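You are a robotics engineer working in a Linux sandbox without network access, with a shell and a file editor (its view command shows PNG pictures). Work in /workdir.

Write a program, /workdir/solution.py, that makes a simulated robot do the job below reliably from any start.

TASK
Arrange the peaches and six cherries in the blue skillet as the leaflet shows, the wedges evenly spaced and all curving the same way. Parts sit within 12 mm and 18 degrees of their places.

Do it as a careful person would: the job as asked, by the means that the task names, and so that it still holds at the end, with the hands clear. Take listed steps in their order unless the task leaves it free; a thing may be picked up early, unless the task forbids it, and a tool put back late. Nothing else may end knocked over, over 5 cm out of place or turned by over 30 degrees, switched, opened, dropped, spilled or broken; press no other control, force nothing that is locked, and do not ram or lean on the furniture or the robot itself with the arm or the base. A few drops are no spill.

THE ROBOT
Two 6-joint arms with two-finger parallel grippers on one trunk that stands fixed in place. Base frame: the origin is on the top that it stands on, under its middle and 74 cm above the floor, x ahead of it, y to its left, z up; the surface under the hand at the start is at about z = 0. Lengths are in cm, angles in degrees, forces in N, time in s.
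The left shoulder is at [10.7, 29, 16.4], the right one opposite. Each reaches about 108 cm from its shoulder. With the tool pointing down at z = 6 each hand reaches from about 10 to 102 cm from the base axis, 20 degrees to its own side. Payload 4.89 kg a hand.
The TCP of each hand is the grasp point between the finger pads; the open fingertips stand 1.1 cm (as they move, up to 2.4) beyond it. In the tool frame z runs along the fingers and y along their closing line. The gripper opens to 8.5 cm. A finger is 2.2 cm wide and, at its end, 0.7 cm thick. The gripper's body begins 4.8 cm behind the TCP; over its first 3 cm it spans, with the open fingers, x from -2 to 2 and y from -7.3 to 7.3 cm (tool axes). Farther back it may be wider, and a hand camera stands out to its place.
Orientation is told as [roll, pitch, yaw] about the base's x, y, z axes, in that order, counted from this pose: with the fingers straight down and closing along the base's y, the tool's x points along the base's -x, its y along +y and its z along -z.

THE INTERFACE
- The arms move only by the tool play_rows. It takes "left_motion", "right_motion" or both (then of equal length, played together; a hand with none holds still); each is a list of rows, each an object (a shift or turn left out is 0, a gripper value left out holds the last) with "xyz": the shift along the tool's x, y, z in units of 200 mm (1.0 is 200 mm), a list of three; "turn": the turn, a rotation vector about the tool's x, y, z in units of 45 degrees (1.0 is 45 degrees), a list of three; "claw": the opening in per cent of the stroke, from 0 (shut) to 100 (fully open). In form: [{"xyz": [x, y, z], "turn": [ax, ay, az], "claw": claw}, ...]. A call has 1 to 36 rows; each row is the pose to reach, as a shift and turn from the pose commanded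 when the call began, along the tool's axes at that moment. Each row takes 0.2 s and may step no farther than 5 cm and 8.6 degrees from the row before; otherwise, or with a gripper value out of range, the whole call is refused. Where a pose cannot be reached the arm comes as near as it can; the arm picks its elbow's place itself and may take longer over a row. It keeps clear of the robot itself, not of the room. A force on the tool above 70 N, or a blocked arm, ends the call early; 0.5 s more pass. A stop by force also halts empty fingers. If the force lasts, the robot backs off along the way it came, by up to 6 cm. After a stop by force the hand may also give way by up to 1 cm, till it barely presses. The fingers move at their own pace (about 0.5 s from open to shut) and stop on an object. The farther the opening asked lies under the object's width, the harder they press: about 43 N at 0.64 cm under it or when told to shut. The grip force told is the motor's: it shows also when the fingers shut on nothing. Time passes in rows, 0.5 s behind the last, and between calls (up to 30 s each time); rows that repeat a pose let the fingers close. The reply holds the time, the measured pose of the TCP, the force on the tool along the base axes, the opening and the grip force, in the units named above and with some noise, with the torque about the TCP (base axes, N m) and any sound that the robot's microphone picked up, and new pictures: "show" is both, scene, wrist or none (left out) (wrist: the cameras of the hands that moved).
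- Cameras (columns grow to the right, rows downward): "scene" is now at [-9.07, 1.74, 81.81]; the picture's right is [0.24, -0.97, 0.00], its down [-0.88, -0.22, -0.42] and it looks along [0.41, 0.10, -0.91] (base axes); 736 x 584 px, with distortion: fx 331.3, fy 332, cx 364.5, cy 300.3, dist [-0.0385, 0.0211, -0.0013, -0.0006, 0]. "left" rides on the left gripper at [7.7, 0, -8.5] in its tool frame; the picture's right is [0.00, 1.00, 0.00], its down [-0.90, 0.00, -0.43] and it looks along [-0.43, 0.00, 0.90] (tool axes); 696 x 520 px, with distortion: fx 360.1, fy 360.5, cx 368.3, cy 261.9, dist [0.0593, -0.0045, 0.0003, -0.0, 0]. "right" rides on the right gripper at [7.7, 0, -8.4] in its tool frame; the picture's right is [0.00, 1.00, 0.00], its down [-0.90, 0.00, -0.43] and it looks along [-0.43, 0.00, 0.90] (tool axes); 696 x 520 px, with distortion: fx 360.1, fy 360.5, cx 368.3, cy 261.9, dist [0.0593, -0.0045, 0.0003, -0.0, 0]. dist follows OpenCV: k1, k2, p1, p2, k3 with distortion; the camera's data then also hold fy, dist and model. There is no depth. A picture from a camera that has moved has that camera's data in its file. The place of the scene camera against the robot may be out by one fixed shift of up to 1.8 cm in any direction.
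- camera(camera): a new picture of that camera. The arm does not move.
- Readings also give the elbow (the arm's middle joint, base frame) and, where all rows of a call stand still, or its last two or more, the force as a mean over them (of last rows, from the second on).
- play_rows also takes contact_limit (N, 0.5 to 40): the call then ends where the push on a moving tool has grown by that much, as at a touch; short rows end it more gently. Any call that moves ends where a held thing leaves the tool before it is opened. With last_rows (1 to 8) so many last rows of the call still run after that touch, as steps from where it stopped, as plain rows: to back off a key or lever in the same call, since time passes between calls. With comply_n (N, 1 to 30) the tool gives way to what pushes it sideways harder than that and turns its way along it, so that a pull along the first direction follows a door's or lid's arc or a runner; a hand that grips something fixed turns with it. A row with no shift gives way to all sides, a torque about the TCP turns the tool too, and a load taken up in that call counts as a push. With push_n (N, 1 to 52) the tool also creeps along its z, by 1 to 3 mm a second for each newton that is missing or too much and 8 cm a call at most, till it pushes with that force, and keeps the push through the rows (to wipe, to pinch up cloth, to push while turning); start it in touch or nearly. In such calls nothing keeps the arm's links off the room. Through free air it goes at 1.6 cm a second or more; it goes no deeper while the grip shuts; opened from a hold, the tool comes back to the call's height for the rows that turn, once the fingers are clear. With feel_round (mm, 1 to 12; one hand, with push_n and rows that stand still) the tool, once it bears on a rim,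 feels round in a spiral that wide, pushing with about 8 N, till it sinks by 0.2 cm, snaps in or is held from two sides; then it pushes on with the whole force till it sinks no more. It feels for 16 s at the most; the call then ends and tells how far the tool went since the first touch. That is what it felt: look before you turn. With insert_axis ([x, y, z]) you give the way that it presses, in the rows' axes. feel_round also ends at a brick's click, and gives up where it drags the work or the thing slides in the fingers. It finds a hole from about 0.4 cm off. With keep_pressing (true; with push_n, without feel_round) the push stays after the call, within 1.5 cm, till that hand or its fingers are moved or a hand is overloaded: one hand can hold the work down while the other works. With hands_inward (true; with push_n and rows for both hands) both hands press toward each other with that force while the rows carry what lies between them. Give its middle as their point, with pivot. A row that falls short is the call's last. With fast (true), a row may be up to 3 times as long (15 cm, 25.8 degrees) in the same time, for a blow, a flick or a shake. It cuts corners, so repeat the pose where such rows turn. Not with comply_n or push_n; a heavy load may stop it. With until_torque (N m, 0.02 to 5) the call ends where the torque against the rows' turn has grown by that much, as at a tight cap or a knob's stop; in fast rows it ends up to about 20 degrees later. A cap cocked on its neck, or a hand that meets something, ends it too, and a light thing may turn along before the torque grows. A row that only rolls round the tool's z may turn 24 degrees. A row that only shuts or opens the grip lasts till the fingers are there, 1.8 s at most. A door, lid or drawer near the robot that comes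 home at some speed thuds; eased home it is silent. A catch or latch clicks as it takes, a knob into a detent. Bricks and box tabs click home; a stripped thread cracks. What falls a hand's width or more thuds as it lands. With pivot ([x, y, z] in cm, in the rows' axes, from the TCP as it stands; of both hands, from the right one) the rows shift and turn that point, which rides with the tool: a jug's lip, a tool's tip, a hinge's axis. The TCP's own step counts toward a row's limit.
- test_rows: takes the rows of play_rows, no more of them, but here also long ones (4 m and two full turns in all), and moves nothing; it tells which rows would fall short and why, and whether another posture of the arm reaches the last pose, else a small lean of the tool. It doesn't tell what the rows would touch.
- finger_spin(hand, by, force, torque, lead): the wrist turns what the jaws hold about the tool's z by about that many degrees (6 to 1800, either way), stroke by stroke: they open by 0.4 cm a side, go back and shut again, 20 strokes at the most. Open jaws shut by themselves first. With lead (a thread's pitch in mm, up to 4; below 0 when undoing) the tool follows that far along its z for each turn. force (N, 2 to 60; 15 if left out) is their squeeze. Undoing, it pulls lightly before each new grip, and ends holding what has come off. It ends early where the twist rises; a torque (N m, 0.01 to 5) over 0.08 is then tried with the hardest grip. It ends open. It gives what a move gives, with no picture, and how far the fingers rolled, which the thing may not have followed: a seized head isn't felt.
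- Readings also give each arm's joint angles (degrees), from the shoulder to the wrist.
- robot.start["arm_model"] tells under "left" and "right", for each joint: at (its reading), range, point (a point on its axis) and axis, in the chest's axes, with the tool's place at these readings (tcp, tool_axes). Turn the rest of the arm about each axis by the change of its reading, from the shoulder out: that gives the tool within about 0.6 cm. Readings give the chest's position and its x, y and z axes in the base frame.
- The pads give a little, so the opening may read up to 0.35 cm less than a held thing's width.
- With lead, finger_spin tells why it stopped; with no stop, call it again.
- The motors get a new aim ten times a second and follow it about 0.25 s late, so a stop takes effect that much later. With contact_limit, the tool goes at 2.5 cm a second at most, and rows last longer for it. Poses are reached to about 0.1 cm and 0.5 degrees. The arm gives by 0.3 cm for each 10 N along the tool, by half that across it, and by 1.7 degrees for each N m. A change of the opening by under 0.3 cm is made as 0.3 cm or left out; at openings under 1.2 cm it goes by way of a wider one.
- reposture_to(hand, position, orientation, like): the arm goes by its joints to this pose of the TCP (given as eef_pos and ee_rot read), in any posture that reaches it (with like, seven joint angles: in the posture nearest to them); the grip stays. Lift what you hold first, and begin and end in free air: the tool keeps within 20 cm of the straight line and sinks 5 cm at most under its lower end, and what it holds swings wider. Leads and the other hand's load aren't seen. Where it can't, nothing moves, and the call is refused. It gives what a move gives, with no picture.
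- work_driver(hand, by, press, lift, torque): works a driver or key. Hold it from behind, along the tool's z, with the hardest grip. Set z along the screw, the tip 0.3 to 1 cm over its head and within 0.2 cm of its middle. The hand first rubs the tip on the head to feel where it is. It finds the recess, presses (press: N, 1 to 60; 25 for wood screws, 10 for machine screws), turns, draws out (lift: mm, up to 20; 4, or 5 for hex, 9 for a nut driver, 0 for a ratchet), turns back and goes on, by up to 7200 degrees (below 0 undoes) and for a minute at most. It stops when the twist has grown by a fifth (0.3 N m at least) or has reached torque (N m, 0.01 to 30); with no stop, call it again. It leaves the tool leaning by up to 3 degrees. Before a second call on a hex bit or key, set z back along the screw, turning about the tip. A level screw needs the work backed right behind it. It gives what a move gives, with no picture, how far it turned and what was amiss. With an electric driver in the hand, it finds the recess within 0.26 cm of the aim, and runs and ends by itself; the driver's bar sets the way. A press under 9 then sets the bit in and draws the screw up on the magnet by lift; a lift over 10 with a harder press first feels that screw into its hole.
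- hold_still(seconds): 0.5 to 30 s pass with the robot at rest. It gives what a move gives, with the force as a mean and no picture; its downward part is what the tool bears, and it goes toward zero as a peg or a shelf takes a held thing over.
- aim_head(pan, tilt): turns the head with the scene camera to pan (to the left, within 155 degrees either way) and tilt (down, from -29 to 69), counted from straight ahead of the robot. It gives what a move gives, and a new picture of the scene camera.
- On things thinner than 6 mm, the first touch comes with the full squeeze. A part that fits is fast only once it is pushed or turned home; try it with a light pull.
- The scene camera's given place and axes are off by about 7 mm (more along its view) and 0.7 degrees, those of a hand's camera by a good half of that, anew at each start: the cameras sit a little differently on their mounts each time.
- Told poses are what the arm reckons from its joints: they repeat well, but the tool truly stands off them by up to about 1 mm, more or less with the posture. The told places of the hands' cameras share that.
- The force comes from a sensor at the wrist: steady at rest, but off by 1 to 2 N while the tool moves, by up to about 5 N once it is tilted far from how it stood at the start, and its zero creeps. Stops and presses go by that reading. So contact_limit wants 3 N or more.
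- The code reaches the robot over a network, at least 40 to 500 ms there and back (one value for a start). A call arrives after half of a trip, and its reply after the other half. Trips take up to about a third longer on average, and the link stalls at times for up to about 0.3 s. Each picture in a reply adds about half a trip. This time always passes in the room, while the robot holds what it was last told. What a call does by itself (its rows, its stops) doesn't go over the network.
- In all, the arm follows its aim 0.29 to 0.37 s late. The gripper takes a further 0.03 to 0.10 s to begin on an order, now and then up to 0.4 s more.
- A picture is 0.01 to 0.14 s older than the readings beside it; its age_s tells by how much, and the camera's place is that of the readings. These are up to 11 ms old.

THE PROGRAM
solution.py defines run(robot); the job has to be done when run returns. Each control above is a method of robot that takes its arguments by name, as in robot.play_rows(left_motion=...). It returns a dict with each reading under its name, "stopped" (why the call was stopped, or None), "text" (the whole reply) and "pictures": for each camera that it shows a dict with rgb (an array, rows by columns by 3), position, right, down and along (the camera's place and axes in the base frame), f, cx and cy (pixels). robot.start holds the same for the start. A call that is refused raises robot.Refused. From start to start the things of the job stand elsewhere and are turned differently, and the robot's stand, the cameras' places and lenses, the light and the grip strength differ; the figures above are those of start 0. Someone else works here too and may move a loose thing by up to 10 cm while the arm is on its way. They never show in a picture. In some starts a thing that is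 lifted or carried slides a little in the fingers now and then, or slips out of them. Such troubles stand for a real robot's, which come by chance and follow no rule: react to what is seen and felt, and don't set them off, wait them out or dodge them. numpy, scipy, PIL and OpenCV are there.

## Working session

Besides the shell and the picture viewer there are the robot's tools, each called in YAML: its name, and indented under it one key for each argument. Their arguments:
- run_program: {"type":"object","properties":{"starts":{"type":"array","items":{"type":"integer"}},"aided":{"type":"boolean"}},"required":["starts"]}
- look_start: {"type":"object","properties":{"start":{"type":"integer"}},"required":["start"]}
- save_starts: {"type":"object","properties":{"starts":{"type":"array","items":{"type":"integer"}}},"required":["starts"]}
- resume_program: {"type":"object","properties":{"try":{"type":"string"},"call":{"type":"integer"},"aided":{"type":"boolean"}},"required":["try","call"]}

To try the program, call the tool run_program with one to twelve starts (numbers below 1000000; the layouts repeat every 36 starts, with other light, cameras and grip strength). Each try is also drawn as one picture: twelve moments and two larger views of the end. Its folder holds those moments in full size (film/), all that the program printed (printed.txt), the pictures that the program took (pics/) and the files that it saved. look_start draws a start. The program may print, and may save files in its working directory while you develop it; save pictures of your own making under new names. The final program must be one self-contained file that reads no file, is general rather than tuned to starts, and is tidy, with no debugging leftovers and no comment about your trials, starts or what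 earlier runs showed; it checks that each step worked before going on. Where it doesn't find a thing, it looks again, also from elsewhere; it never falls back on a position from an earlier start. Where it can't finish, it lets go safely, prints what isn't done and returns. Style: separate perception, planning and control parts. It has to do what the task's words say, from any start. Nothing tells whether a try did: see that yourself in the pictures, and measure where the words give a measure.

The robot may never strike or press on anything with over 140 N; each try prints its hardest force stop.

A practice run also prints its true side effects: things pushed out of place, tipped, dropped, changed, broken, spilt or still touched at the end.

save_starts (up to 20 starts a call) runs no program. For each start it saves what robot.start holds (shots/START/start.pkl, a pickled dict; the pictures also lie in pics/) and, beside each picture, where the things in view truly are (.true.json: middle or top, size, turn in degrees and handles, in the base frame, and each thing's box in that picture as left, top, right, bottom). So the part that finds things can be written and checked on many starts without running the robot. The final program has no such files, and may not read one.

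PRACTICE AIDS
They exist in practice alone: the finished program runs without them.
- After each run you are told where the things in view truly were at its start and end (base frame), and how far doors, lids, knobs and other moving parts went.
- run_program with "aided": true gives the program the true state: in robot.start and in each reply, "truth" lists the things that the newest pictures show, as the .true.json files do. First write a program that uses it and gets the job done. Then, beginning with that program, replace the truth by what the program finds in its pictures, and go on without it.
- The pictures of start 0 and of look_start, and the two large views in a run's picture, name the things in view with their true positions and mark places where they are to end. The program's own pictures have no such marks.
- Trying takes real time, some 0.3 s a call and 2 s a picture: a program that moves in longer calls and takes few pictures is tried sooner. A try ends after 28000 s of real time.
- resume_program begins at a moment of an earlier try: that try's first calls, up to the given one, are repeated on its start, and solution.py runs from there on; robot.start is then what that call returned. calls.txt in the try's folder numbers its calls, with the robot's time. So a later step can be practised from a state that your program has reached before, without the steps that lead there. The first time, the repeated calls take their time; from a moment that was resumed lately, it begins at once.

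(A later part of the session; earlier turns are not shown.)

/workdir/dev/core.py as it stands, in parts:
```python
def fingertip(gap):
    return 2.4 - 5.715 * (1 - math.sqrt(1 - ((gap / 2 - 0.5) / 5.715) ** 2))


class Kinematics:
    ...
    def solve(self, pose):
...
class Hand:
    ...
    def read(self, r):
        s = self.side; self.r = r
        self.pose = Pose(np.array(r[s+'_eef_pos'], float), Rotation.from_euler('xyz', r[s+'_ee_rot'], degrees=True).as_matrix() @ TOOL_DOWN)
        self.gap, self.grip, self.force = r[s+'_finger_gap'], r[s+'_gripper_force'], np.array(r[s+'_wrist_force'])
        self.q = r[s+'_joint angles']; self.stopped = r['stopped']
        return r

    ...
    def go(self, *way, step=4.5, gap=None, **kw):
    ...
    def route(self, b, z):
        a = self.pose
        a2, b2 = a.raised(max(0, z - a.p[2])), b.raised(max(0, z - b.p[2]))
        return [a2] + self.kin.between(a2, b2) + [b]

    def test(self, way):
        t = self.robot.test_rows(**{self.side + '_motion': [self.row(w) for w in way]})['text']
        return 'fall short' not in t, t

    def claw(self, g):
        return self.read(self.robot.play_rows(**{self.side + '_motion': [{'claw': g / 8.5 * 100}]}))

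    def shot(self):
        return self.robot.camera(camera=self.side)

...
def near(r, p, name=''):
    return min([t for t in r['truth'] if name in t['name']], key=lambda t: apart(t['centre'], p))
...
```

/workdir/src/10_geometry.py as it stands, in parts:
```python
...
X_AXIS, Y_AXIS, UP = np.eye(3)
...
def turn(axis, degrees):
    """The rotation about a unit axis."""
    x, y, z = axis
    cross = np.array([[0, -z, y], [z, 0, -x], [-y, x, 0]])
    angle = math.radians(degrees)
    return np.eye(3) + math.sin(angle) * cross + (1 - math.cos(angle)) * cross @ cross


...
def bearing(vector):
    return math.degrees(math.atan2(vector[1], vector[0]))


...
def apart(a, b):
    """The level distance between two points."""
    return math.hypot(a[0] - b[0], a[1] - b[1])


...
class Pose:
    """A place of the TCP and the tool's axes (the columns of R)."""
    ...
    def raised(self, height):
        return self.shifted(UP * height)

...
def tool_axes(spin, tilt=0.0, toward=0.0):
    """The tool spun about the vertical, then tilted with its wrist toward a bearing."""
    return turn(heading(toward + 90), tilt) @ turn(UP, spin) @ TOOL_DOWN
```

run_program:
  starts: [0,15,49]
  aided: true

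```text
start 0: the program ran to its end; ended at 436 s after 318 calls; force stops 0; side effects: pw half broken; picture: runs/022_start0/film.png
truly, at the start (base frame, cm): peach wedge middle [35.4, 42.4, 1.1], turned -12.0 degrees; peach wedge middle [34.2, 37.0, 1.1], turned -8.0 degrees; peach wedge middle [33.1, 31.6, 1.1], turned -18.0 degrees; peach wedge middle [31.9, 26.2, 1.1], turned -9.0 degrees; peach wedge middle [30.7, 20.9, 1.1], turned -11.0 degrees; peach wedge middle [44.4, 40.4, 1.1], turned -18.0 degrees; peach wedge middle [43.2, 35.0, 1.1], turned -7.0 degrees; peach wedge middle [42.1, 29.6, 1.1], turned -15.0 degrees; peach wedge middle [40.9, 24.3, 1.1], turned -15.0 degrees; peach wedge middle [39.7, 18.9, 1.1], turned -7.0 degrees; peach half middle [14.7, -14.0, 1.7], turned -54.0 degrees; candied cherry middle [16.3, -20.4, 1.3], turned -54.0 degrees; candied cherry middle [18.9, -24.0, 1.3], turned -4.0 degrees; candied cherry middle [21.4, -27.6, 1.3], turned 46.0 degrees; candied cherry middle [20.2, -17.6, 1.3], turned 96.0 degrees; candied cherry middle [22.8, -21.2, 1.3], turned 146.0 degrees
truly, at the end (base frame, cm): peach wedge middle [36.1, 43.4, 1.1], turned -22.0 degrees; peach wedge middle [34.6, 37.5, 1.1], turned -9.0 degrees; peach wedge middle [33.3, 31.3, 1.1], turned -25.0 degrees; peach wedge middle [32.2, 25.9, 1.1], turned -18.0 degrees; peach wedge middle [30.8, 20.9, 1.1], turned -24.0 degrees; peach wedge middle [43.4, 35.3, 1.1], turned -11.0 degrees; peach wedge middle [42.3, 30.2, 1.1], turned -14.0 degrees; peach wedge middle [40.6, 23.5, 1.1], turned -19.0 degrees; peach wedge middle [39.9, 18.8, 1.1], turned -2.0 degrees; peach half middle [14.7, -13.9, 1.7], turned -56.0 degrees; candied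 cherry middle [16.3, -20.4, 1.3], turned -54.0 degrees; candied cherry middle [18.9, -24.0, 1.3], turned -4.0 degrees; candied cherry middle [21.4, -27.5, 1.3], turned 46.0 degrees; candied cherry middle [20.2, -17.6, 1.3], turned 96.0 degrees; candied cherry middle [22.8, -21.2, 1.3], turned 146.0 degrees; candied cherry middle [25.3, -24.8, 1.3], turned -164.0 degrees
half 34.4 (0, 0) 174 5.10:4.92/30.3w160 5.10:5.12/0.1w162 5.10:5.12/0.0w159 5.10:5.12/0.2w163 5.10:5.12/0.0w163 5.10:5.12/0.0w161 5.10:5.12/0.0w164 5.10:5.12/0.0w162 5.10:5.12/0.1w161 5.10:5.12/0.0w160 5.00:5.05/0.0w163 5.00:5.08/1.4w165 5.00:5.02/0.6w165 5.00:5.02/1.0w159 5.00:5.05/0.5w159 5.00:5.05/0.5w160 5.00:5.05/0.2w160 5.20:5.25/0.0w162 5.20:5.25/0.0w164 5.20:5.25/0.2w161 5.20:5.25/0.0w165 5.20:5.25/0.1w160
off0.45 z0.75/1.0 h0.16/0.5 h0.17/0.3/0.1 1.29/1.3/3.2 up 0.0 z1.1 t25 | off-0.20 z0.42/1.6 h0.11/1.0 h0.17/0.5/0.1 1.45/7.7/0.4 up 7.7 z4.1 t23
off-0.45 z0.44/1.0 h0.07/0.6 h0.20/0.3/0.0 1.49/9.3/2.2 up 8.8 z4.0 t25 | off0.45 z0.41/1.2 h0.13/0.6 h0.17/0.7/0.1 1.49/8.6/1.1 up 8.5 z4.1 t24
off-0.45 z0.43/0.8 h0.11/0.6 h0.22/0.4/0.1 1.49/8.2/0.6 up 8.3 z4.0 t25 | off-0.20 z0.44/0.5 h0.14/0.9 h0.18/0.6/0.0 1.49/8.1/1.2 up 8.5 z4.0 t24
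off-0.20 z0.44/1.2 h0.12/0.9 h0.21/1.0/0.1 1.49/9.5/2.2 up 9.3 z4.0 t25 | off-0.45 z0.43/1.1 h0.18/0.5 h0.10/0.8/0.1 1.52/11.2/0.9 up 11.5 z4.1 t24
off-0.45 z0.43/0.8 h0.19/0.5 h0.09/0.4/0.2 1.52/10.6/0.3 up 11.0 z4.0 t25 | off0.20 z0.45/1.1 h0.12/1.0 h0.17/0.9/0.1 1.49/8.3/2.3 up 8.4 z4.0 t25
off0.45 z0.85/0.7 h0.21/0.3 h0.11/0.6/0.1 1.29/1.0/3.0 up 0.2 z1.1 t25 | off-0.45 z0.44/0.9 h0.18/1.0 h0.10/0.8/0.1 1.52/10.4/0.8 up 11.3 z4.0 t25
off0.45 z0.45/1.1 h0.16/1.5 h0.13/0.8/0.1 1.52/11.0/0.7 up 10.5 z4.1 t25 | off-0.20 z0.44/1.0 h0.10/0.5 h0.21/0.9/0.0 1.49/8.0/2.1 up 7.7 z4.0 t25
off0.45 z0.46/1.0 h0.14/0.8 h0.13/1.3/0.1 1.52/10.1/0.8 up 10.8 z4.2 t24 | off0.20 z0.45/1.1 h0.09/0.9 h0.19/0.4/0.1 1.49/8.4/1.5 up 8.2 z4.0 t24
off-0.45 z0.45/1.2 h0.17/0.6 h0.10/1.3/0.1 1.49/9.4/1.3 up 9.7 z4.1 t24 | off-0.20 z0.45/0.8 h0.20/0.2 h0.11/0.5/0.1 1.45/10.0/0.5 up 10.3 z4.1 t23
off-0.20 z0.46/1.5 h0.12/0.4 h0.21/0.9/0.1 1.45/11.0/0.8 up 10.3 z4.0 t24 | off0.45 z0.44/1.0 h0.12/0.6 h0.21/0.8/0.2 1.49/9.3/0.4 up 9.7 z4.0 t24

start 15: the program ran to its end; ended at 373 s after 318 calls; force stops 0; side effects: none; picture: runs/022_start15/film.png
truly, at the start (base frame, cm): peach wedge middle [35.1, 52.9, 1.1], turned -2.0 degrees; peach wedge middle [34.9, 47.4, 1.1], turned 2.0 degrees; peach wedge middle [34.7, 42.0, 1.1], turned -8.0 degrees; peach wedge middle [34.5, 36.5, 1.1], turned 1.0 degrees; peach wedge middle [34.3, 31.0, 1.1], turned -1.0 degrees; peach wedge middle [44.3, 52.6, 1.1], turned -8.0 degrees; peach wedge middle [44.1, 47.1, 1.1], turned 3.0 degrees; peach wedge middle [43.9, 41.6, 1.1], turned -5.0 degrees; peach wedge middle [43.7, 36.1, 1.1], turned -5.0 degrees; peach wedge middle [43.5, 30.6, 1.1], turned 3.0 degrees; peach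 half middle [18.3, -15.2, 1.7], turned -65.0 degrees; candied cherry middle [18.8, -21.8, 1.3], turned -65.0 degrees; candied cherry middle [20.7, -25.8, 1.3], turned -15.0 degrees; candied cherry middle [22.5, -29.8, 1.3], turned 35.0 degrees; candied cherry middle [23.1, -19.8, 1.3], turned 85.0 degrees; candied cherry middle [25.0, -23.8, 1.3], turned 135.0 degrees
truly, at the end (base frame, cm): peach wedge middle [35.1, 52.3, 1.1], turned -1.0 degrees; peach wedge middle [35.2, 47.9, 1.1], turned -5.0 degrees; peach wedge middle [35.2, 43.0, 1.1], turned -11.0 degrees; peach wedge middle [34.7, 37.0, 1.1], turned 4.0 degrees; peach wedge middle [34.3, 30.8, 1.1], turned -5.0 degrees; peach wedge middle [44.5, 53.2, 1.1], turned -12.0 degrees; peach wedge middle [44.3, 47.3, 1.1], turned 4.0 degrees; peach wedge middle [44.1, 42.1, 1.1], turned -3.0 degrees; peach wedge middle [43.7, 35.8, 1.1], turned -10.0 degrees; peach wedge middle [43.4, 29.5, 1.1], turned -7.0 degrees; peach half middle [18.3, -15.3, 1.7], turned -69.0 degrees; candied cherry middle [18.8, -21.8, 1.3], turned -65.0 degrees; candied cherry middle [20.7, -25.8, 1.3], turned -15.0 degrees; candied cherry middle [22.5, -29.8, 1.3], turned 35.0 degrees; candied cherry middle [23.1, -19.8, 1.3], turned 85.0 degrees; candied cherry middle [25.0, -23.8, 1.3], turned 135.0 degrees
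half 22.5 (0, 0) 177 5.10:5.25/3.0w178 5.10:5.25/2.5w178 5.10:5.25/3.5w176 5.10:5.25/3.1w178 5.10:5.25/2.7w177 5.10:5.25/3.3w177 5.10:5.25/3.1w177 5.10:5.25/2.7w178 5.10:5.25/2.8w177 5.10:5.25/2.5w177 5.00:5.15/3.5w177 5.00:5.20/3.6w177 5.00:5.28/0.2w168 5.00:5.04/0.2w168 5.00:5.04/0.7w168 5.00:5.04/0.8w168 5.00:5.09/0.7w168 5.20:5.25/0.1w168 5.20:5.25/0.0w170 5.20:5.25/0.1w167 5.20:5.25/0.1w167 5.20:5.28/0.0w167
off-0.20 z0.44/0.7 h0.15/0.4 h0.18/0.1/0.0 1.57/8.3/0.3 up 8.8 z4.1 t25 | off0.20 z0.43/1.1 h0.14/0.0 h0.17/0.3/0.0 1.52/9.5/0.6 up 9.5 z4.0 t25
off0.20 z0.47/0.4 h0.11/0.2 h0.21/0.1/0.1 1.52/6.1/1.6 up 5.7 z4.0 t25 | off0.45 z0.46/0.9 h0.14/0.2 h0.13/0.2/0.0 1.52/10.1/0.0 up 10.6 z4.2 t25
off0.45 z0.46/0.8 h0.10/0.2 h0.20/0.0/0.1 1.47/6.6/3.5 up 7.3 z3.9 t25 | off-0.20 z0.46/0.2 h0.11/-0.1 h0.18/-0.1/0.1 1.52/8.2/1.0 up 8.5 z4.1 t25
off0.20 z0.45/0.6 h0.10/0.2 h0.21/-0.3/0.0 1.47/7.6/4.1 up 7.1 z3.9 t25 | off-0.45 z0.45/1.0 h0.10/0.1 h0.25/0.2/0.0 1.52/6.7/0.5 up 6.7 z4.0 t25
  STOP stopped in row 3 (left hand): the held thing left the tool; the commanded pose is now the measured one
off0.45 z0.78/0.8 h0.20/-0.2 h0.09/0.3/0.0 1.36/1.8/2.7 up 0.0 z1.1 t25 | off0.20 z0.59/1.2 h0.14/0.1 h0.17/0.4/0.0 1.47/6.1/0.1 up 5.5 z4.1 t25
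off-0.20 z0.45/1.2 h0.10/0.3 h0.21/0.3/0.0 1.52/6.9/1.4 up 6.9 z3.9 t25 | off0.45 z0.47/0.6 h0.09/-0.3 h0.21/0.0/0.1 1.47/5.4/1.9 up 5.9 z4.0 t25
off0.20 z0.47/0.8 h0.11/0.4 h0.13/0.3/0.0 1.52/8.4/0.9 up 8.3 z4.1 t25 | off0.45 z0.45/0.2 h0.09/-0.3 h0.23/-0.1/0.0 1.52/6.2/0.8 up 5.9 z3.9 t25
off0.45 z0.45/0.8 h0.10/0.4 h0.24/0.3/0.0 1.47/5.9/2.1 up 6.0 z3.9 t25 | off-0.45 z0.46/0.3 h0.10/0.3 h0.23/0.2/0.0 1.47/5.8/3.2 up 5.8 z3.9 t25
off-0.20 z0.45/1.1 h0.11/0.0 h0.17/0.0/0.1 1.52/7.9/0.7 up 9.1 z4.0 t25 | off-0.45 z0.45/0.9 h0.10/0.3 h0.24/0.2/0.0 1.47/5.2/3.2 up 5.9 z3.9 t25
off-0.45 z0.43/0.8 h0.14/-0.2 h0.20/0.3/0.1 1.52/8.1/0.7 up 8.4 z4.1 t25 | off0.20 z0.44/1.3 h0.15/-0.4 h0.16/-0.2/0.1 1.52/7.4/3.8 up 8.1 z4.0 t25

start 49: the program ran to its end; ended at 457 s after 296 calls; force stops 0; side effects: pw half broken; picture: runs/022_start49/film.png
truly, at the start (base frame, cm): peach wedge middle [34.7, 39.4, 1.1], turned 2.0 degrees; peach wedge middle [34.9, 33.9, 1.1], turned 7.0 degrees; peach wedge middle [35.2, 28.4, 1.1], turned -4.0 degrees; peach wedge middle [35.4, 22.9, 1.1], turned 6.0 degrees; peach wedge middle [35.7, 17.4, 1.1], turned 4.0 degrees; peach wedge middle [43.9, 39.8, 1.1], turned -3.0 degrees; peach wedge middle [44.1, 34.3, 1.1], turned 8.0 degrees; peach wedge middle [44.4, 28.8, 1.1], turned 0.0 degrees; peach wedge middle [44.6, 23.3, 1.1], turned 0.0 degrees; peach wedge middle [44.8, 17.8, 1.1], turned 8.0 degrees; peach half middle [24.8, -20.9, 1.7], turned -93.0 degrees; candied cherry middle [22.0, -26.9, 1.3], turned -93.0 degrees; candied cherry middle [21.8, -31.3, 1.3], turned -43.0 degrees; candied cherry middle [21.6, -35.7, 1.3], turned 7.0 degrees; candied cherry middle [26.8, -27.2, 1.3], turned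 57.0 degrees; candied cherry middle [26.6, -31.6, 1.3], turned 107.0 degrees
truly, at the end (base frame, cm): peach wedge middle [35.1, 40.5, 1.1], turned -6.0 degrees; peach wedge middle [35.2, 34.9, 1.1], turned -2.0 degrees; peach wedge middle [35.3, 28.9, 1.1], turned -7.0 degrees; peach wedge middle [35.4, 22.9, 1.1], turned 6.0 degrees; peach wedge middle [35.9, 16.9, 1.1], turned -5.0 degrees; peach wedge middle [44.1, 40.5, 1.1], turned -9.0 degrees; peach wedge middle [44.3, 34.5, 1.1], turned 9.0 degrees; peach wedge middle [44.6, 29.1, 1.1], turned 2.0 degrees; peach wedge middle [44.7, 22.4, 1.1], turned -5.0 degrees; peach wedge middle [45.0, 17.3, 1.1], turned 8.0 degrees; peach half middle [24.8, -20.9, 1.7], turned -91.0 degrees; candied cherry middle [22.1, -26.9, 1.3], turned -93.0 degrees; candied cherry middle [21.8, -31.3, 1.3], turned -43.0 degrees; candied cherry middle [21.6, -35.7, 1.3], turned 7.0 degrees; candied cherry middle [26.8, -27.2, 1.3], turned 57.0 degrees; candied cherry middle [26.6, -31.6, 1.3], turned 107.0 degrees
half 26.6 (0, 0) 165 5.10:5.15/0.1w159 5.10:5.12/1.0w159 5.10:5.15/1.0w159 5.10:5.15/0.4w159 5.10:5.21/0.3w161 5.10:5.12/1.2w159 5.10:5.15/1.0w159 5.10:5.15/0.6w160 5.10:5.21/0.5w161 5.10:5.12/1.5w159 5.00:5.08/1.7w159 5.00:4.99/3.0w160 5.00:4.99/2.6w160 5.00:5.05/1.7w160 5.00:5.24/0.0w156 5.00:5.05/1.0w156 5.00:5.05/0.8w155 5.20:5.24/0.0w156 5.20:5.24/0.0w156 5.20:5.24/0.1w156 5.20:5.24/0.0w156 5.20:5.24/0.0w155
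off0.20 z0.45/0.8 h0.17/-0.2 h0.11/0.0/0.0 1.43/6.4/0.6 up 6.7 z4.0 t24 | off-0.20 z0.47/0.6 h0.09/-0.1 h0.24/-0.4/0.0 1.40/6.1/3.1 up 6.1 z3.9 t24
off0.45 z0.46/0.3 h0.10/0.6 h0.21/0.1/0.2 1.43/6.4/0.3 up 6.0 z4.0 t24 | off-0.20 z0.45/0.2 h0.16/-0.3 h0.15/0.2/0.1 1.43/8.4/2.2 up 8.8 z4.0 t24
off0.20 z0.47/0.2 h0.15/0.3 h0.16/0.6/0.0 1.43/7.3/0.4 up 6.5 z4.0 t24 | off-0.20 z0.43/0.4 h0.13/0.3 h0.20/-0.1/0.1 1.43/7.1/0.6 up 6.4 z4.1 t23
off-0.45 z0.44/0.4 h0.18/-0.7 h0.15/0.3/0.0 1.49/8.7/0.0 up 8.4 z4.1 t24 | off-0.20 z0.46/0.4 h0.17/0.3 h0.12/0.3/0.0 1.49/7.2/0.7 up 8.0 z4.1 t24
  STOP stopped in row 3 (left hand): the held thing left the tool; the commanded pose is now the measured one
off0.20 z0.44/0.8 h0.09/0.1 h0.25/0.3/0.0 1.49/9.2/0.4 up 8.6 z4.0 t25 | off0.45 z0.69/0.2 h0.18/-0.1 h0.14/0.7/0.1 1.36/3.2/3.6 up 0.2 z1.1 t25
off0.45 z0.44/1.3 h0.17/-0.3 h0.10/0.6/0.1 1.43/7.2/0.3 up 7.4 z4.0 t23 | Xoff-0.45 z0.46/0.1 h0.11/-0.7 h0.23/0.2/0.0 1.40/6.2/0.4 up 6.2 z3.9 t23
off-0.20 z0.48/1.0 h0.08/0.0 h0.21/0.1/0.1 1.40/5.8/3.6 up 5.7 z4.0 t23 | off0.45 z0.44/0.8 h0.20/0.0 h0.10/-0.4/0.0 1.43/8.5/0.3 up 8.0 z4.1 t23
off-0.45 z0.44/1.1 h0.20/0.1 h0.10/0.1/0.1 1.49/9.2/0.1 up 9.0 z4.1 t24 | off-0.20 z0.47/0.9 h0.20/0.1 h0.11/0.3/0.1 1.49/10.2/0.1 up 10.4 z4.1 t24
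off0.20 z0.46/0.2 h0.22/-0.2 h0.10/0.3/0.0 1.43/8.7/2.7 up 9.2 z4.1 t24 | off-0.20 z0.45/1.2 h0.18/-0.4 h0.12/0.1/0.0 1.49/8.9/0.0 up 8.7 z4.1 t24
```

```bash
cd /workdir && cat > dev/e20.py <<'E'
def width(r):
    p=r['pictures']['right']; im=p['rgb'].astype(int)
    m=((im[...,0]>im[...,1]+15)&(im[...,1]>im[...,2]+25)&(im[...,0]>90)&(im[...,0]>1.8*im[...,2])).astype(np.uint8)
    n,lab,st,ce=cv2.connectedComponentsWithStats(m); k=1+np.argmax(st[1:,4]); return st[k,2]
def run(robot):
    L, A = Hand(robot,'left'), Hand(robot,'right')
    L.go(L.pose.raised(8), Pose(np.array([37,48,33.]), tool_axes(0)))
    A.go(A.pose.raised(8),gap=0); shut=A.grip
    H=[t for t in robot.start['truth'] if t['name']=='peach half'][0]; c=np.array(H['centre']); c[2]=2.75
    for depth,ds,asks in ((0.4,(0,180,20,200),[4.9]*5+[5.0]*5+[5.1]*4),(1.0,(90,270,110,290),[4.7]*6+[4.8]*6)):
        found=None
        for d in ds:
            R=tool_axes(bearing(c-A.kin.base)+d)
            a=Pose(c-R[:,2]*(fingertip(5.3)-depth),R); q=A.kin.solve(a)
            if q is None or q[2]>156 or abs(q[5])>168: continue
            if A.test(A.route(a,12))[0]: found=d; break
        if found is None: print('none'); continue
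        A.go(*A.route(a.raised(3),12),gap=7.0); A.go(a,step=0.7); out=[width(A.shot())]
        for g in asks:
            A.claw(5.8); A.claw(g); s='%.1f:%.2f/%.1f'%(g,A.gap,A.grip); A.claw(7); out.append(s+'w%d'%width(A.shot()))
        print('half',shut,depth,*out)
E
cat src/10_geometry.py dev/core.py dev/e20.py > solution.py
```

```text
(no output)
```

run_program:
  starts: [0,15,49]
  aided: true

```text
start 0: the program ran to its end; ended at 126 s after 114 calls; force stops 0; side effects: pw half broken; picture: runs/023_start0/film.png
truly, at the start (base frame, cm): peach wedge middle [35.4, 42.4, 1.1], turned -12.0 degrees; peach wedge middle [34.2, 37.0, 1.1], turned -8.0 degrees; peach wedge middle [33.1, 31.6, 1.1], turned -18.0 degrees; peach wedge middle [31.9, 26.2, 1.1], turned -9.0 degrees; peach wedge middle [30.7, 20.9, 1.1], turned -11.0 degrees; peach wedge middle [44.4, 40.4, 1.1], turned -18.0 degrees; peach wedge middle [43.2, 35.0, 1.1], turned -7.0 degrees; peach wedge middle [42.1, 29.6, 1.1], turned -15.0 degrees; peach wedge middle [40.9, 24.3, 1.1], turned -15.0 degrees; peach wedge middle [39.7, 18.9, 1.1], turned -7.0 degrees; peach half middle [14.7, -14.0, 1.7], turned -54.0 degrees; candied cherry middle [16.3, -20.4, 1.3], turned -54.0 degrees; candied cherry middle [18.9, -24.0, 1.3], turned -4.0 degrees; candied cherry middle [21.4, -27.6, 1.3], turned 46.0 degrees; candied cherry middle [20.2, -17.6, 1.3], turned 96.0 degrees; candied cherry middle [22.8, -21.2, 1.3], turned 146.0 degrees
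truly, at the end (base frame, cm): peach wedge middle [35.4, 42.4, 1.1], turned -12.0 degrees; peach wedge middle [34.2, 37.0, 1.1], turned -8.0 degrees; peach wedge middle [33.1, 31.6, 1.1], turned -18.0 degrees; peach wedge middle [31.9, 26.2, 1.1], turned -9.0 degrees; peach wedge middle [30.7, 20.9, 1.1], turned -11.0 degrees; peach wedge middle [44.4, 40.4, 1.1], turned -18.0 degrees; peach wedge middle [43.2, 35.0, 1.1], turned -7.0 degrees; peach wedge middle [42.1, 29.6, 1.1], turned -15.0 degrees; peach wedge middle [40.9, 24.3, 1.1], turned -15.0 degrees; peach wedge middle [39.7, 18.9, 1.1], turned -7.0 degrees; peach half middle [14.7, -14.0, 1.7], turned -59.0 degrees; candied cherry middle [16.3, -20.4, 1.3], turned -54.0 degrees; candied cherry middle [18.9, -24.0, 1.3], turned -4.0 degrees; candied cherry middle [20.2, -17.6, 1.3], turned 96.0 degrees; candied cherry middle [22.8, -21.2, 1.3], turned 146.0 degrees; garnish dish middle [18.6, -19.5, 0.6], turned -54.0 degrees
half 34.4 0.4 166 4.9:5.08/8.6w165 4.9:5.12/6.7w167 4.9:5.12/7.7w166 4.9:4.92/0.1w149 4.9:4.92/0.0w149 5.0:5.02/0.2w149 5.0:5.02/0.1w149 5.0:5.02/0.0w149 5.0:5.02/0.2w149 5.0:5.02/0.1w147 5.1:5.12/0.0w149 5.1:5.12/0.1w149 5.1:5.12/0.0w149 5.1:5.12/0.0w144
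half 34.4 1.0 180 4.7:4.95/10.1w176 4.7:4.95/9.1w175 4.7:4.95/8.7w176 4.7:4.95/7.9w177 4.7:4.95/7.8w176 4.7:4.95/8.9w178 4.8:5.02/6.2w176 4.8:5.02/5.0w176 4.8:4.88/0.0w159 4.8:4.79/0.1w158 4.8:4.79/0.0w159 4.8:4.79/0.0w159

start 15: the program ran to its end; ended at 109 s after 114 calls; force stops 0; side effects: none; picture: runs/023_start15/film.png
truly, at the start (base frame, cm): peach wedge middle [35.1, 52.9, 1.1], turned -2.0 degrees; peach wedge middle [34.9, 47.4, 1.1], turned 2.0 degrees; peach wedge middle [34.7, 42.0, 1.1], turned -8.0 degrees; peach wedge middle [34.5, 36.5, 1.1], turned 1.0 degrees; peach wedge middle [34.3, 31.0, 1.1], turned -1.0 degrees; peach wedge middle [44.3, 52.6, 1.1], turned -8.0 degrees; peach wedge middle [44.1, 47.1, 1.1], turned 3.0 degrees; peach wedge middle [43.9, 41.6, 1.1], turned -5.0 degrees; peach wedge middle [43.7, 36.1, 1.1], turned -5.0 degrees; peach wedge middle [43.5, 30.6, 1.1], turned 3.0 degrees; peach half middle [18.3, -15.2, 1.7], turned -65.0 degrees; candied cherry middle [18.8, -21.8, 1.3], turned -65.0 degrees; candied cherry middle [20.7, -25.8, 1.3], turned -15.0 degrees; candied cherry middle [22.5, -29.8, 1.3], turned 35.0 degrees; candied cherry middle [23.1, -19.8, 1.3], turned 85.0 degrees; candied cherry middle [25.0, -23.8, 1.3], turned 135.0 degrees
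truly, at the end (base frame, cm): peach wedge middle [35.1, 52.9, 1.1], turned -2.0 degrees; peach wedge middle [34.9, 47.4, 1.1], turned 2.0 degrees; peach wedge middle [34.7, 42.0, 1.1], turned -8.0 degrees; peach wedge middle [34.5, 36.5, 1.1], turned 1.0 degrees; peach wedge middle [34.3, 31.0, 1.1], turned -1.0 degrees; peach wedge middle [44.3, 52.6, 1.1], turned -8.0 degrees; peach wedge middle [44.1, 47.1, 1.1], turned 3.0 degrees; peach wedge middle [43.9, 41.6, 1.1], turned -5.0 degrees; peach wedge middle [43.7, 36.1, 1.1], turned -5.0 degrees; peach wedge middle [43.5, 30.6, 1.1], turned 3.0 degrees; peach half middle [18.4, -15.2, 1.7], turned -69.0 degrees; candied cherry middle [18.8, -21.8, 1.3], turned -65.0 degrees; candied cherry middle [20.7, -25.8, 1.3], turned -15.0 degrees; candied cherry middle [23.1, -19.8, 1.3], turned 85.0 degrees; candied cherry middle [25.0, -23.8, 1.3], turned 135.0 degrees; garnish dish middle [21.2, -21.4, 0.6], turned -65.0 degrees
half 23.0 0.4 170 4.9:5.12/6.9w168 4.9:5.12/6.2w170 4.9:5.12/5.3w170 4.9:5.09/5.3w170 4.9:5.09/5.7w169 5.0:5.15/3.1w170 5.0:5.28/0.2w161 5.0:5.04/1.4w161 5.0:5.09/1.1w161 5.0:5.12/1.7w161 5.1:5.12/0.5w161 5.1:5.12/0.1w161 5.1:5.12/0.0w161 5.1:5.12/0.1w161
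half 23.0 1.0 173 4.7:4.96/9.0w171 4.7:4.99/7.6w172 4.7:4.96/9.3w169 4.7:4.96/7.9w170 4.7:4.96/8.2w170 4.7:4.96/8.6w169 4.8:4.99/6.0w170 4.8:4.99/5.7w170 4.8:4.99/5.8w171 4.8:4.99/5.9w170 4.8:4.99/6.3w171 4.8:4.99/6.0w170

start 49: the program ran to its end; ended at 146 s after 114 calls; force stops 0; side effects: pw half broken; picture: runs/023_start49/film.png
truly, at the start (base frame, cm): peach wedge middle [34.7, 39.4, 1.1], turned 2.0 degrees; peach wedge middle [34.9, 33.9, 1.1], turned 7.0 degrees; peach wedge middle [35.2, 28.4, 1.1], turned -4.0 degrees; peach wedge middle [35.4, 22.9, 1.1], turned 6.0 degrees; peach wedge middle [35.7, 17.4, 1.1], turned 4.0 degrees; peach wedge middle [43.9, 39.8, 1.1], turned -3.0 degrees; peach wedge middle [44.1, 34.3, 1.1], turned 8.0 degrees; peach wedge middle [44.4, 28.8, 1.1], turned 0.0 degrees; peach wedge middle [44.6, 23.3, 1.1], turned 0.0 degrees; peach wedge middle [44.8, 17.8, 1.1], turned 8.0 degrees; peach half middle [24.8, -20.9, 1.7], turned -93.0 degrees; candied cherry middle [22.0, -26.9, 1.3], turned -93.0 degrees; candied cherry middle [21.8, -31.3, 1.3], turned -43.0 degrees; candied cherry middle [21.6, -35.7, 1.3], turned 7.0 degrees; candied cherry middle [26.8, -27.2, 1.3], turned 57.0 degrees; candied cherry middle [26.6, -31.6, 1.3], turned 107.0 degrees
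truly, at the end (base frame, cm): peach wedge middle [34.7, 39.4, 1.1], turned 2.0 degrees; peach wedge middle [34.9, 33.9, 1.1], turned 7.0 degrees; peach wedge middle [35.2, 28.4, 1.1], turned -4.0 degrees; peach wedge middle [35.4, 22.9, 1.1], turned 6.0 degrees; peach wedge middle [35.7, 17.4, 1.1], turned 4.0 degrees; peach wedge middle [43.9, 39.8, 1.1], turned -3.0 degrees; peach wedge middle [44.1, 34.3, 1.1], turned 8.0 degrees; peach wedge middle [44.4, 28.8, 1.1], turned 0.0 degrees; peach wedge middle [44.6, 23.3, 1.1], turned 0.0 degrees; peach wedge middle [44.8, 17.8, 1.1], turned 8.0 degrees; peach half middle [24.8, -20.8, 1.7], turned -86.0 degrees; candied cherry middle [22.1, -26.9, 1.3], turned -93.0 degrees; candied cherry middle [21.8, -31.3, 1.3], turned -43.0 degrees; candied cherry middle [26.8, -27.2, 1.3], turned 57.0 degrees; candied cherry middle [26.6, -31.6, 1.3], turned 107.0 degrees; garnish dish middle [24.4, -27.7, 0.6], turned -93.0 degrees
half 26.6 0.4 159 4.9:5.12/6.3w158 4.9:4.87/0.0w148 4.9:4.96/0.9w148 4.9:4.96/0.4w148 4.9:4.96/0.1w149 5.0:5.08/0.1w148 5.0:5.08/0.0w148 5.0:5.08/0.0w149 5.0:5.08/0.1w149 5.0:5.08/0.1w148 5.1:5.15/0.0w149 5.1:5.15/0.1w149 5.1:5.15/0.0w149 5.1:5.15/0.1w149
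half 26.6 1.0 167 4.7:4.96/11.2w168 4.7:4.87/7.5w163 4.7:4.77/1.3w154 4.7:4.71/0.0w137 4.7:4.77/0.5w149 4.7:4.77/0.3w150 4.8:4.84/0.0w137 4.8:4.84/0.1w150 4.8:4.84/0.1w135 4.8:4.84/0.0w150 4.8:4.84/0.1w138 4.8:4.84/0.0w137
```

```bash
cd /workdir && python - <<'E'
s=open('dev/e20.py').read()
i=s.index('    for depth,ds,asks')
s=s[:i]+'''    for depth,ds,asks in ((0.7,(0,180,20,200),[4.62]*3),(0.9,(90,270,110,290),[(-6,4),(-30,4),(-200,5)])):
        found=None
        for d in ds:
            R=tool_axes(bearing(c-A.kin.base)+d)
            a=Pose(c-R[:,2]*(fingertip(5.3)-depth),R); q=A.kin.solve(a)
            if q is None or q[2]>156 or abs(q[5])>168: continue
            if A.test(A.route(a,12))[0]: found=d; break
        if found is None: print('none'); continue
        A.go(*A.route(a.raised(3),12),gap=7.0); A.go(a,step=0.7); out=[width(A.shot())]
        for g in asks:
            A.claw(5.8)
            if isinstance(g,tuple):
                r=A.read(robot.finger_spin(hand='right',by=g[0],force=g[1],lead=-1)); print('  spin',r['text'][:260].replace('\\n',' ') if L.pose.p[0]>0 else '')
            else: A.claw(g)
            s='%s:%.2f/%.1f'%(g,A.gap,A.grip)
            r=A.go(a.raised(3),step=1); A.read(robot.hold_still(seconds=6)); s+=' up %.2f/%.1f z%.1f'%(A.gap,A.grip,near(A.r,c)['centre'][2])
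            A.go(a.raised(0.05),step=1); A.claw(7); A.go(a); out.append(s+' w%d |'%width(A.shot()))
        print('half',shut,depth,*out)
'''
open('dev/e21.py','w').write(s)
E
cat src/10_geometry.py dev/core.py dev/e21.py > solution.py
```

```text
(no output)
```

run_program:
  starts: [0,49]
  aided: true

```text
start 0: the program ran to its end; ended at 138 s after 58 calls; force stops 0; side effects: pw half broken; picture: runs/024_start0/film.png
truly, at the start (base frame, cm): peach wedge middle [35.4, 42.4, 1.1], turned -12.0 degrees; peach wedge middle [34.2, 37.0, 1.1], turned -8.0 degrees; peach wedge middle [33.1, 31.6, 1.1], turned -18.0 degrees; peach wedge middle [31.9, 26.2, 1.1], turned -9.0 degrees; peach wedge middle [30.7, 20.9, 1.1], turned -11.0 degrees; peach wedge middle [44.4, 40.4, 1.1], turned -18.0 degrees; peach wedge middle [43.2, 35.0, 1.1], turned -7.0 degrees; peach wedge middle [42.1, 29.6, 1.1], turned -15.0 degrees; peach wedge middle [40.9, 24.3, 1.1], turned -15.0 degrees; peach wedge middle [39.7, 18.9, 1.1], turned -7.0 degrees; peach half middle [14.7, -14.0, 1.7], turned -54.0 degrees; candied cherry middle [16.3, -20.4, 1.3], turned -54.0 degrees; candied cherry middle [18.9, -24.0, 1.3], turned -4.0 degrees; candied cherry middle [21.4, -27.6, 1.3], turned 46.0 degrees; candied cherry middle [20.2, -17.6, 1.3], turned 96.0 degrees; candied cherry middle [22.8, -21.2, 1.3], turned 146.0 degrees
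truly, at the end (base frame, cm): peach wedge middle [35.4, 42.4, 1.1], turned -12.0 degrees; peach wedge middle [34.2, 37.0, 1.1], turned -8.0 degrees; peach wedge middle [33.1, 31.6, 1.1], turned -18.0 degrees; peach wedge middle [31.9, 26.2, 1.1], turned -9.0 degrees; peach wedge middle [30.7, 20.9, 1.1], turned -11.0 degrees; peach wedge middle [44.4, 40.4, 1.1], turned -18.0 degrees; peach wedge middle [43.2, 35.0, 1.1], turned -7.0 degrees; peach wedge middle [42.1, 29.6, 1.1], turned -15.0 degrees; peach wedge middle [40.9, 24.3, 1.1], turned -15.0 degrees; peach wedge middle [39.7, 18.9, 1.1], turned -7.0 degrees; peach half middle [14.6, -13.5, 0.5], turned -34.0 degrees; candied cherry middle [16.3, -20.4, 1.3], turned -54.0 degrees; candied cherry middle [18.9, -24.0, 1.3], turned -4.0 degrees; candied cherry middle [20.2, -17.6, 1.3], turned 96.0 degrees; candied cherry middle [22.8, -21.2, 1.3], turned 146.0 degrees; garnish dish middle [18.6, -19.5, 0.6], turned -54.0 degrees
half 33.4 0.7 170 4.62:4.88/9.9 up 4.88/10.0 z4.5 w164 | 4.62:4.65/0.1 up 4.65/0.2 z1.7 w145 | 4.62:4.65/0.2 up 4.65/0.1 z1.7 w144 |
  spin time: 70.6 left_eef_pos: [36.97, 47.97, 32.98] left_ee_rot: [0.1, -0.1, -0.1] left_wrist_force: [0.4, 0.2, 0.0] left_mean force: [0.39, 0.46, 0.37] left_wrist_torque: [0.0, 0.08, -0.01] left_finger_gap: 8.51 left_gripper_force: 0.0 left_joint angles: [-36.0, -
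  spin time: 90.0 left_eef_pos: [36.97, 47.97, 32.98] left_ee_rot: [0.1, -0.1, -0.1] left_wrist_force: [0.5, 0.6, 0.2] left_mean force: [0.58, 0.5, 0.26] left_wrist_torque: [-0.05, 0.1, -0.01] left_finger_gap: 8.51 left_gripper_force: 0.1 left_joint angles: [-36.0, -
  spin time: 122.2 left_eef_pos: [36.97, 47.97, 32.98] left_ee_rot: [0.1, -0.1, -0.1] left_wrist_force: [0.8, 0.4, 0.4] left_mean force: [0.63, 0.61, 0.45] left_wrist_torque: [-0.03, 0.13, 0.0] left_finger_gap: 8.51 left_gripper_force: 0.1 left_joint angles: [-36.0, 
half 33.4 0.9 183 (-6, 4):3.60/0.1 up 3.60/0.1 z1.7 w93 | (-30, 4):3.56/0.2 up 3.56/0.0 z1.7 w76 | (-200, 5):0.00/34.0 up 0.00/34.3 z0.5 w103 |

start 49: the program ran to its end; ended at 143 s after 58 calls; force stops 0; side effects: pw half broken; picture: runs/024_start49/film.png
truly, at the start (base frame, cm): peach wedge middle [34.7, 39.4, 1.1], turned 2.0 degrees; peach wedge middle [34.9, 33.9, 1.1], turned 7.0 degrees; peach wedge middle [35.2, 28.4, 1.1], turned -4.0 degrees; peach wedge middle [35.4, 22.9, 1.1], turned 6.0 degrees; peach wedge middle [35.7, 17.4, 1.1], turned 4.0 degrees; peach wedge middle [43.9, 39.8, 1.1], turned -3.0 degrees; peach wedge middle [44.1, 34.3, 1.1], turned 8.0 degrees; peach wedge middle [44.4, 28.8, 1.1], turned 0.0 degrees; peach wedge middle [44.6, 23.3, 1.1], turned 0.0 degrees; peach wedge middle [44.8, 17.8, 1.1], turned 8.0 degrees; peach half middle [24.8, -20.9, 1.7], turned -93.0 degrees; candied cherry middle [22.0, -26.9, 1.3], turned -93.0 degrees; candied cherry middle [21.8, -31.3, 1.3], turned -43.0 degrees; candied cherry middle [21.6, -35.7, 1.3], turned 7.0 degrees; candied cherry middle [26.8, -27.2, 1.3], turned 57.0 degrees; candied cherry middle [26.6, -31.6, 1.3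], turned 107.0 degrees
truly, at the end (base frame, cm): peach wedge middle [34.7, 39.4, 1.1], turned 2.0 degrees; peach wedge middle [34.9, 33.9, 1.1], turned 7.0 degrees; peach wedge middle [35.2, 28.4, 1.1], turned -4.0 degrees; peach wedge middle [35.4, 22.9, 1.1], turned 6.0 degrees; peach wedge middle [35.7, 17.4, 1.1], turned 4.0 degrees; peach wedge middle [43.9, 39.8, 1.1], turned -3.0 degrees; peach wedge middle [44.1, 34.3, 1.1], turned 8.0 degrees; peach wedge middle [44.4, 28.8, 1.1], turned 0.0 degrees; peach wedge middle [44.6, 23.3, 1.1], turned 0.0 degrees; peach wedge middle [44.8, 17.8, 1.1], turned 8.0 degrees; peach half middle [24.5, -20.7, 1.7], turned -72.0 degrees; candied cherry middle [22.1, -26.9, 1.3], turned -93.0 degrees; candied cherry middle [21.8, -31.3, 1.3], turned -43.0 degrees; candied cherry middle [26.8, -27.2, 1.3], turned 57.0 degrees; candied cherry middle [26.6, -31.6, 1.3], turned 107.0 degrees; garnish dish middle [24.4, -27.7, 0.6], turned -93.0 degrees
half 26.6 0.7 162 4.62:4.84/6.9 up 4.84/6.4 z4.5 w155 | 4.62:4.65/0.3 up 4.68/0.8 z4.7 w144 | 4.62:4.71/1.3 up 4.68/0.9 z4.6 w144 |
  spin time: 75.7 left_eef_pos: [36.93, 47.93, 32.97] left_ee_rot: [0.0, 0.0, 0.0] left_wrist_force: [0.8, 0.4, 0.2] left_mean force: [0.46, 0.21, 0.31] left_wrist_torque: [-0.03, 0.12, 0.01] left_finger_gap: 8.53 left_gripper_force: 0.1 left_joint angles: [-36.0, -2
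  spin time: 96.7 left_eef_pos: [36.93, 47.94, 32.97] left_ee_rot: [0.0, 0.0, 0.0] left_wrist_force: [0.3, 0.4, 0.1] left_mean force: [0.41, 0.17, 0.4] left_wrist_torque: [-0.01, 0.05, 0.01] left_finger_gap: 8.53 left_gripper_force: 0.1 left_joint angles: [-36.0, -28
  spin time: 128.7 left_eef_pos: [36.93, 47.93, 32.97] left_ee_rot: [0.0, 0.0, 0.0] left_wrist_force: [0.0, 0.3, 0.6] left_wrist_torque: [0.0, -0.01, 0.0] left_finger_gap: 8.53 left_gripper_force: 0.2 left_joint angles: [-36.0, -28.9, 0.0, 113.7, 84.8, 90.0, -36.0] l
half 26.6 0.9 167 (-6, 4):4.87/0.0 up 4.87/0.0 z1.7 w137 | (-30, 4):3.60/0.0 up 3.60/0.0 z1.7 w139 | (-200, 5):2.39/33.4 up 2.39/33.7 z4.7 w137 |
```

```bash
cd /workdir && python - <<'E'
s=open('dev/e20.py').read()
i=s.index('    for depth,ds,asks')
s=s[:i]+'''    def close(a,g,mode):
        b=Pose(a.p,a.R@turn(UP,3)); c=Pose(a.p,a.R@turn(UP,-3))
        if mode==0: A.go(b); A.go((a,g))
        if mode==1: A.go((b,g),(a,g),(c,g),(a,g))
        if mode==2: A.go(*[(Pose(a.p,a.R@turn(UP,2*(-1)**k)),x) for k,x in enumerate(np.linspace(A.gap,g,8)[1:])],(a,g))
        s='%d,%.2f:%.2f/%.1f'%(mode,g,A.gap,A.grip); A.read(robot.hold_still(seconds=1.5)); return s+'>%.2f/%.1f'%(A.gap,A.grip)
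    for depth,ds,mode in ((0.7,(0,180,20,200),0),(0.7,(90,270,110,290),1)):
        found=None
        for d in ds:
            R=tool_axes(bearing(c-A.kin.base)+d)
            a=Pose(c-R[:,2]*(fingertip(5.3)-depth),R); q=A.kin.solve(a)
            if q is None or q[2]>156 or abs(q[5])>168: continue
            if A.test(A.route(a,12))[0]: found=d; break
        if found is None: print('none'); continue
        A.go(*A.route(a.raised(3),12),gap=7.0); A.go(a,step=0.7); out=[width(A.shot())]
        for g in (5.1,5.1,5.1,5.0,5.0,5.0):
            A.claw(5.8); s=close(a,g,mode); A.claw(7); out.append(s+'w%d'%width(A.shot()))
        print('half',shut,*out)
    A.go(a.raised(14)); C=[t for t in A.shot()['truth']+robot.start['truth'] if t['name']=='candied cherry']; done=[]
    for t in C:
        c=np.array(t['centre'])
        if any(apart(c,d)<1 for d in done): continue
        done.append(c); mode=len(done)%3; found=None
        for tilt in (0,10,20,30):
            b0=bearing(c-A.kin.base); R=tool_axes(b0,tilt,b0); a=Pose(np.array([c[0],c[1],1.4])-R[:,2]*(fingertip(1.7)-0.3),R); q=A.kin.solve(a)
            if q[2]<156 and A.test(A.route(a,10))[0]: found=1; break
        if not found: continue
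        A.go(*A.route(a.raised(3),8),gap=2.8); A.go(a,step=0.7); out=[]
        for g in (1.56,1.59,1.62,1.62,1.65):
            A.claw(2.2); out.append(close(a,g,mode))
        A.claw(2.8); A.go(a.raised(4)); print('ch',*out)
'''
open('dev/e22.py','w').write(s)
E
cat src/10_geometry.py dev/core.py dev/e22.py > solution.py
```

```text
(no output)
```

run_program:
  starts: [0]
  aided: true

```text
start 0: the program ran to its end; ended at 283 s after 183 calls; force stops 0; side effects: pw half broken; pw cherry broken; picture: runs/025_start0/film.png
truly, at the start (base frame, cm): peach wedge middle [35.4, 42.4, 1.1], turned -12.0 degrees; peach wedge middle [34.2, 37.0, 1.1], turned -8.0 degrees; peach wedge middle [33.1, 31.6, 1.1], turned -18.0 degrees; peach wedge middle [31.9, 26.2, 1.1], turned -9.0 degrees; peach wedge middle [30.7, 20.9, 1.1], turned -11.0 degrees; peach wedge middle [44.4, 40.4, 1.1], turned -18.0 degrees; peach wedge middle [43.2, 35.0, 1.1], turned -7.0 degrees; peach wedge middle [42.1, 29.6, 1.1], turned -15.0 degrees; peach wedge middle [40.9, 24.3, 1.1], turned -15.0 degrees; peach wedge middle [39.7, 18.9, 1.1], turned -7.0 degrees; peach half middle [14.7, -14.0, 1.7], turned -54.0 degrees; candied cherry middle [16.3, -20.4, 1.3], turned -54.0 degrees; candied cherry middle [18.9, -24.0, 1.3], turned -4.0 degrees; candied cherry middle [21.4, -27.6, 1.3], turned 46.0 degrees; candied cherry middle [20.2, -17.6, 1.3], turned 96.0 degrees; candied cherry middle [22.8, -21.2, 1.3], turned 146.0 degrees
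truly, at the end (base frame, cm): peach wedge middle [35.4, 42.4, 1.1], turned -12.0 degrees; peach wedge middle [34.2, 37.0, 1.1], turned -8.0 degrees; peach wedge middle [33.1, 31.6, 1.1], turned -18.0 degrees; peach wedge middle [31.9, 26.2, 1.1], turned -9.0 degrees; peach wedge middle [30.7, 20.9, 1.1], turned -11.0 degrees; peach wedge middle [44.4, 40.4, 1.1], turned -18.0 degrees; peach wedge middle [43.2, 35.0, 1.1], turned -7.0 degrees; peach wedge middle [42.1, 29.6, 1.1], turned -15.0 degrees; peach wedge middle [40.9, 24.3, 1.1], turned -15.0 degrees; peach wedge middle [39.7, 18.9, 1.1], turned -7.0 degrees; peach half middle [14.8, -13.9, 1.7], turned -31.0 degrees; candied cherry middle [16.3, -20.4, 1.3], turned -48.0 degrees; candied cherry middle [18.9, -24.0, 1.3], turned -12.0 degrees; candied cherry middle [21.2, -27.6, 1.3], turned 65.0 degrees; candied cherry middle [20.2, -17.6, 1.3], turned 96.0 degrees; candied cherry middle [22.9, -21.2, 1.3], turned 148.0 degrees
  STOP stopped in row 1 (right hand): the held thing left the tool; the commanded pose is now the measured one
half 33.4 169 0,5.10:5.25/4.4>5.25/3.7w168 0,5.10:5.28/4.8>5.28/5.0w171 0,5.10:5.28/4.4>5.28/4.2w167 0,5.00:5.25/6.1>5.25/6.1w170 0,5.00:5.05/0.0>5.05/0.0w153 0,5.00:5.05/0.1>5.05/0.1w151
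half 33.4 176 1,5.10:5.21/4.2>5.21/4.0w176 1,5.10:5.15/5.9>5.15/5.7w177 1,5.10:5.21/4.1>5.21/3.4w177 1,5.00:5.12/6.3>5.12/6.0w176 1,5.00:5.08/5.3>5.08/4.8w177 1,5.00:5.05/4.4>5.05/5.3w176
ch 1,1.56:1.68/3.6>1.68/2.9 1,1.59:1.68/3.7>1.68/3.4 1,1.62:1.72/1.8>1.72/1.2 1,1.62:1.68/2.7>1.68/2.8 1,1.65:1.72/1.4>1.72/1.1
  STOP stopped in row 8 (right hand): the held thing left the tool; the commanded pose is now the measured one
ch 2,1.56:1.72/7.7>1.72/7.3 2,1.59:1.65/0.0>1.65/0.0 2,1.62:1.65/0.1>1.65/0.1 2,1.62:1.65/0.0>1.65/0.0 2,1.65:1.65/0.0>1.65/0.0
ch 0,1.56:1.75/7.1>1.75/6.7 0,1.59:1.75/5.3>1.75/5.0 0,1.62:1.75/3.7>1.72/3.2 0,1.62:1.68/2.6>1.68/2.9 0,1.65:1.72/1.5>1.72/1.6
ch 1,1.56:1.75/7.8>1.75/8.1 1,1.59:1.75/5.6>1.75/5.9 1,1.62:1.75/4.8>1.75/4.3 1,1.62:1.75/4.5>1.75/3.9 1,1.65:1.75/4.0>1.75/4.7
ch 2,1.56:1.75/5.8>1.75/5.7 2,1.59:1.75/4.6>1.75/4.9 2,1.62:1.75/4.4>1.75/4.8 2,1.62:1.75/4.2>1.75/4.3 2,1.65:1.75/4.3>1.75/4.4
```

```bash
cd /workdir && python - <<'E'
s=open('dev/e20.py').read()
i=s.index('    for depth,ds,asks')
s=s[:i]+'''    rng=np.random.default_rng(1)
    def close(a,g,mode):
        Z=lambda d: Pose(a.p,a.R@turn(UP,d))
        if mode==4: A.go(Z(2))
        if mode==5: A.go(a.raised(0.12))
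        t=A.r['time']
        if mode==1: A.go((Z(3),g),(a,g),(Z(-3),g),(a,g))
        if mode in(3,4): A.go((a,g),(a,g),(a,g),(a,g))
        if mode==5: A.go((a.raised(0.09),g),(a.raised(0.06),g),(a.raised(0.03),g),(a,g))
        return A.r['time']-t
    for depth,ds,mode in ((0.7,(0,180,20,200),1),(0.7,(90,270,110,290),4)):
        found=None
        for d in ds:
            R=tool_axes(bearing(c-A.kin.base)+d)
            a=Pose(c-R[:,2]*(fingertip(5.3)-depth),R); q=A.kin.solve(a)
            if q is None or q[2]>156 or abs(q[5])>168: continue
            if A.test(A.route(a,12))[0]: found=d; break
        if found is None: print('none'); continue
        A.go(*A.route(a.raised(3),12),gap=7.0); A.go(a,step=0.7); out=[]
        for k in range(20):
            g=rng.uniform(4.98,5.1); A.claw(5.8); dt=close(a,g,mode); out.append((g,A.gap,A.grip))
            if A.grip<1.5 or A.grip>15: break
        A.claw(7); print('half',shut,'mode',mode,'n',len(out),'dt %.2f'%dt,'mean',np.mean(out,0),'last',np.array(out[-1]))
    A.go(a.raised(14)); C=[t for t in A.shot()['truth']+robot.start['truth'] if t['name']=='candied cherry']; done=[]
    for t in C:
        c=np.array(t['centre'])
        if any(apart(c,d)<1 for d in done): continue
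        done.append(c); mode=(1,4,3,5)[(len(done)+int(shut))%4]; found=None
        for tilt in (0,10,20,30):
            b0=bearing(c-A.kin.base); R=tool_axes(b0,tilt,b0); a=Pose(np.array([c[0],c[1],1.4])-R[:,2]*(fingertip(1.7)-0.3),R); q=A.kin.solve(a)
            if q[2]<156 and A.test(A.route(a,10))[0]: found=1; break
        if not found: continue
        A.go(*A.route(a.raised(3),8),gap=2.8); A.go(a,step=0.7); out=[]
        A.claw(2.2); A.claw(1.48); firm=A.gap
        for k in range(20):
            g=firm-rng.uniform(0.04,0.1); A.claw(2.2); dt=close(a,g,mode); out.append((g,A.gap,A.grip))
            if A.grip<0.4 or A.grip>15: break
        A.claw(2.8); A.go(a.raised(4)); print('ch mode',mode,'n',len(out),'dt %.2f'%dt,'mean',np.mean(out,0),'last',np.array(out[-1]))
'''
open('dev/e23.py','w').write(s)
E
cat src/10_geometry.py dev/core.py dev/e23.py > solution.py
```

```text
(no output)
```

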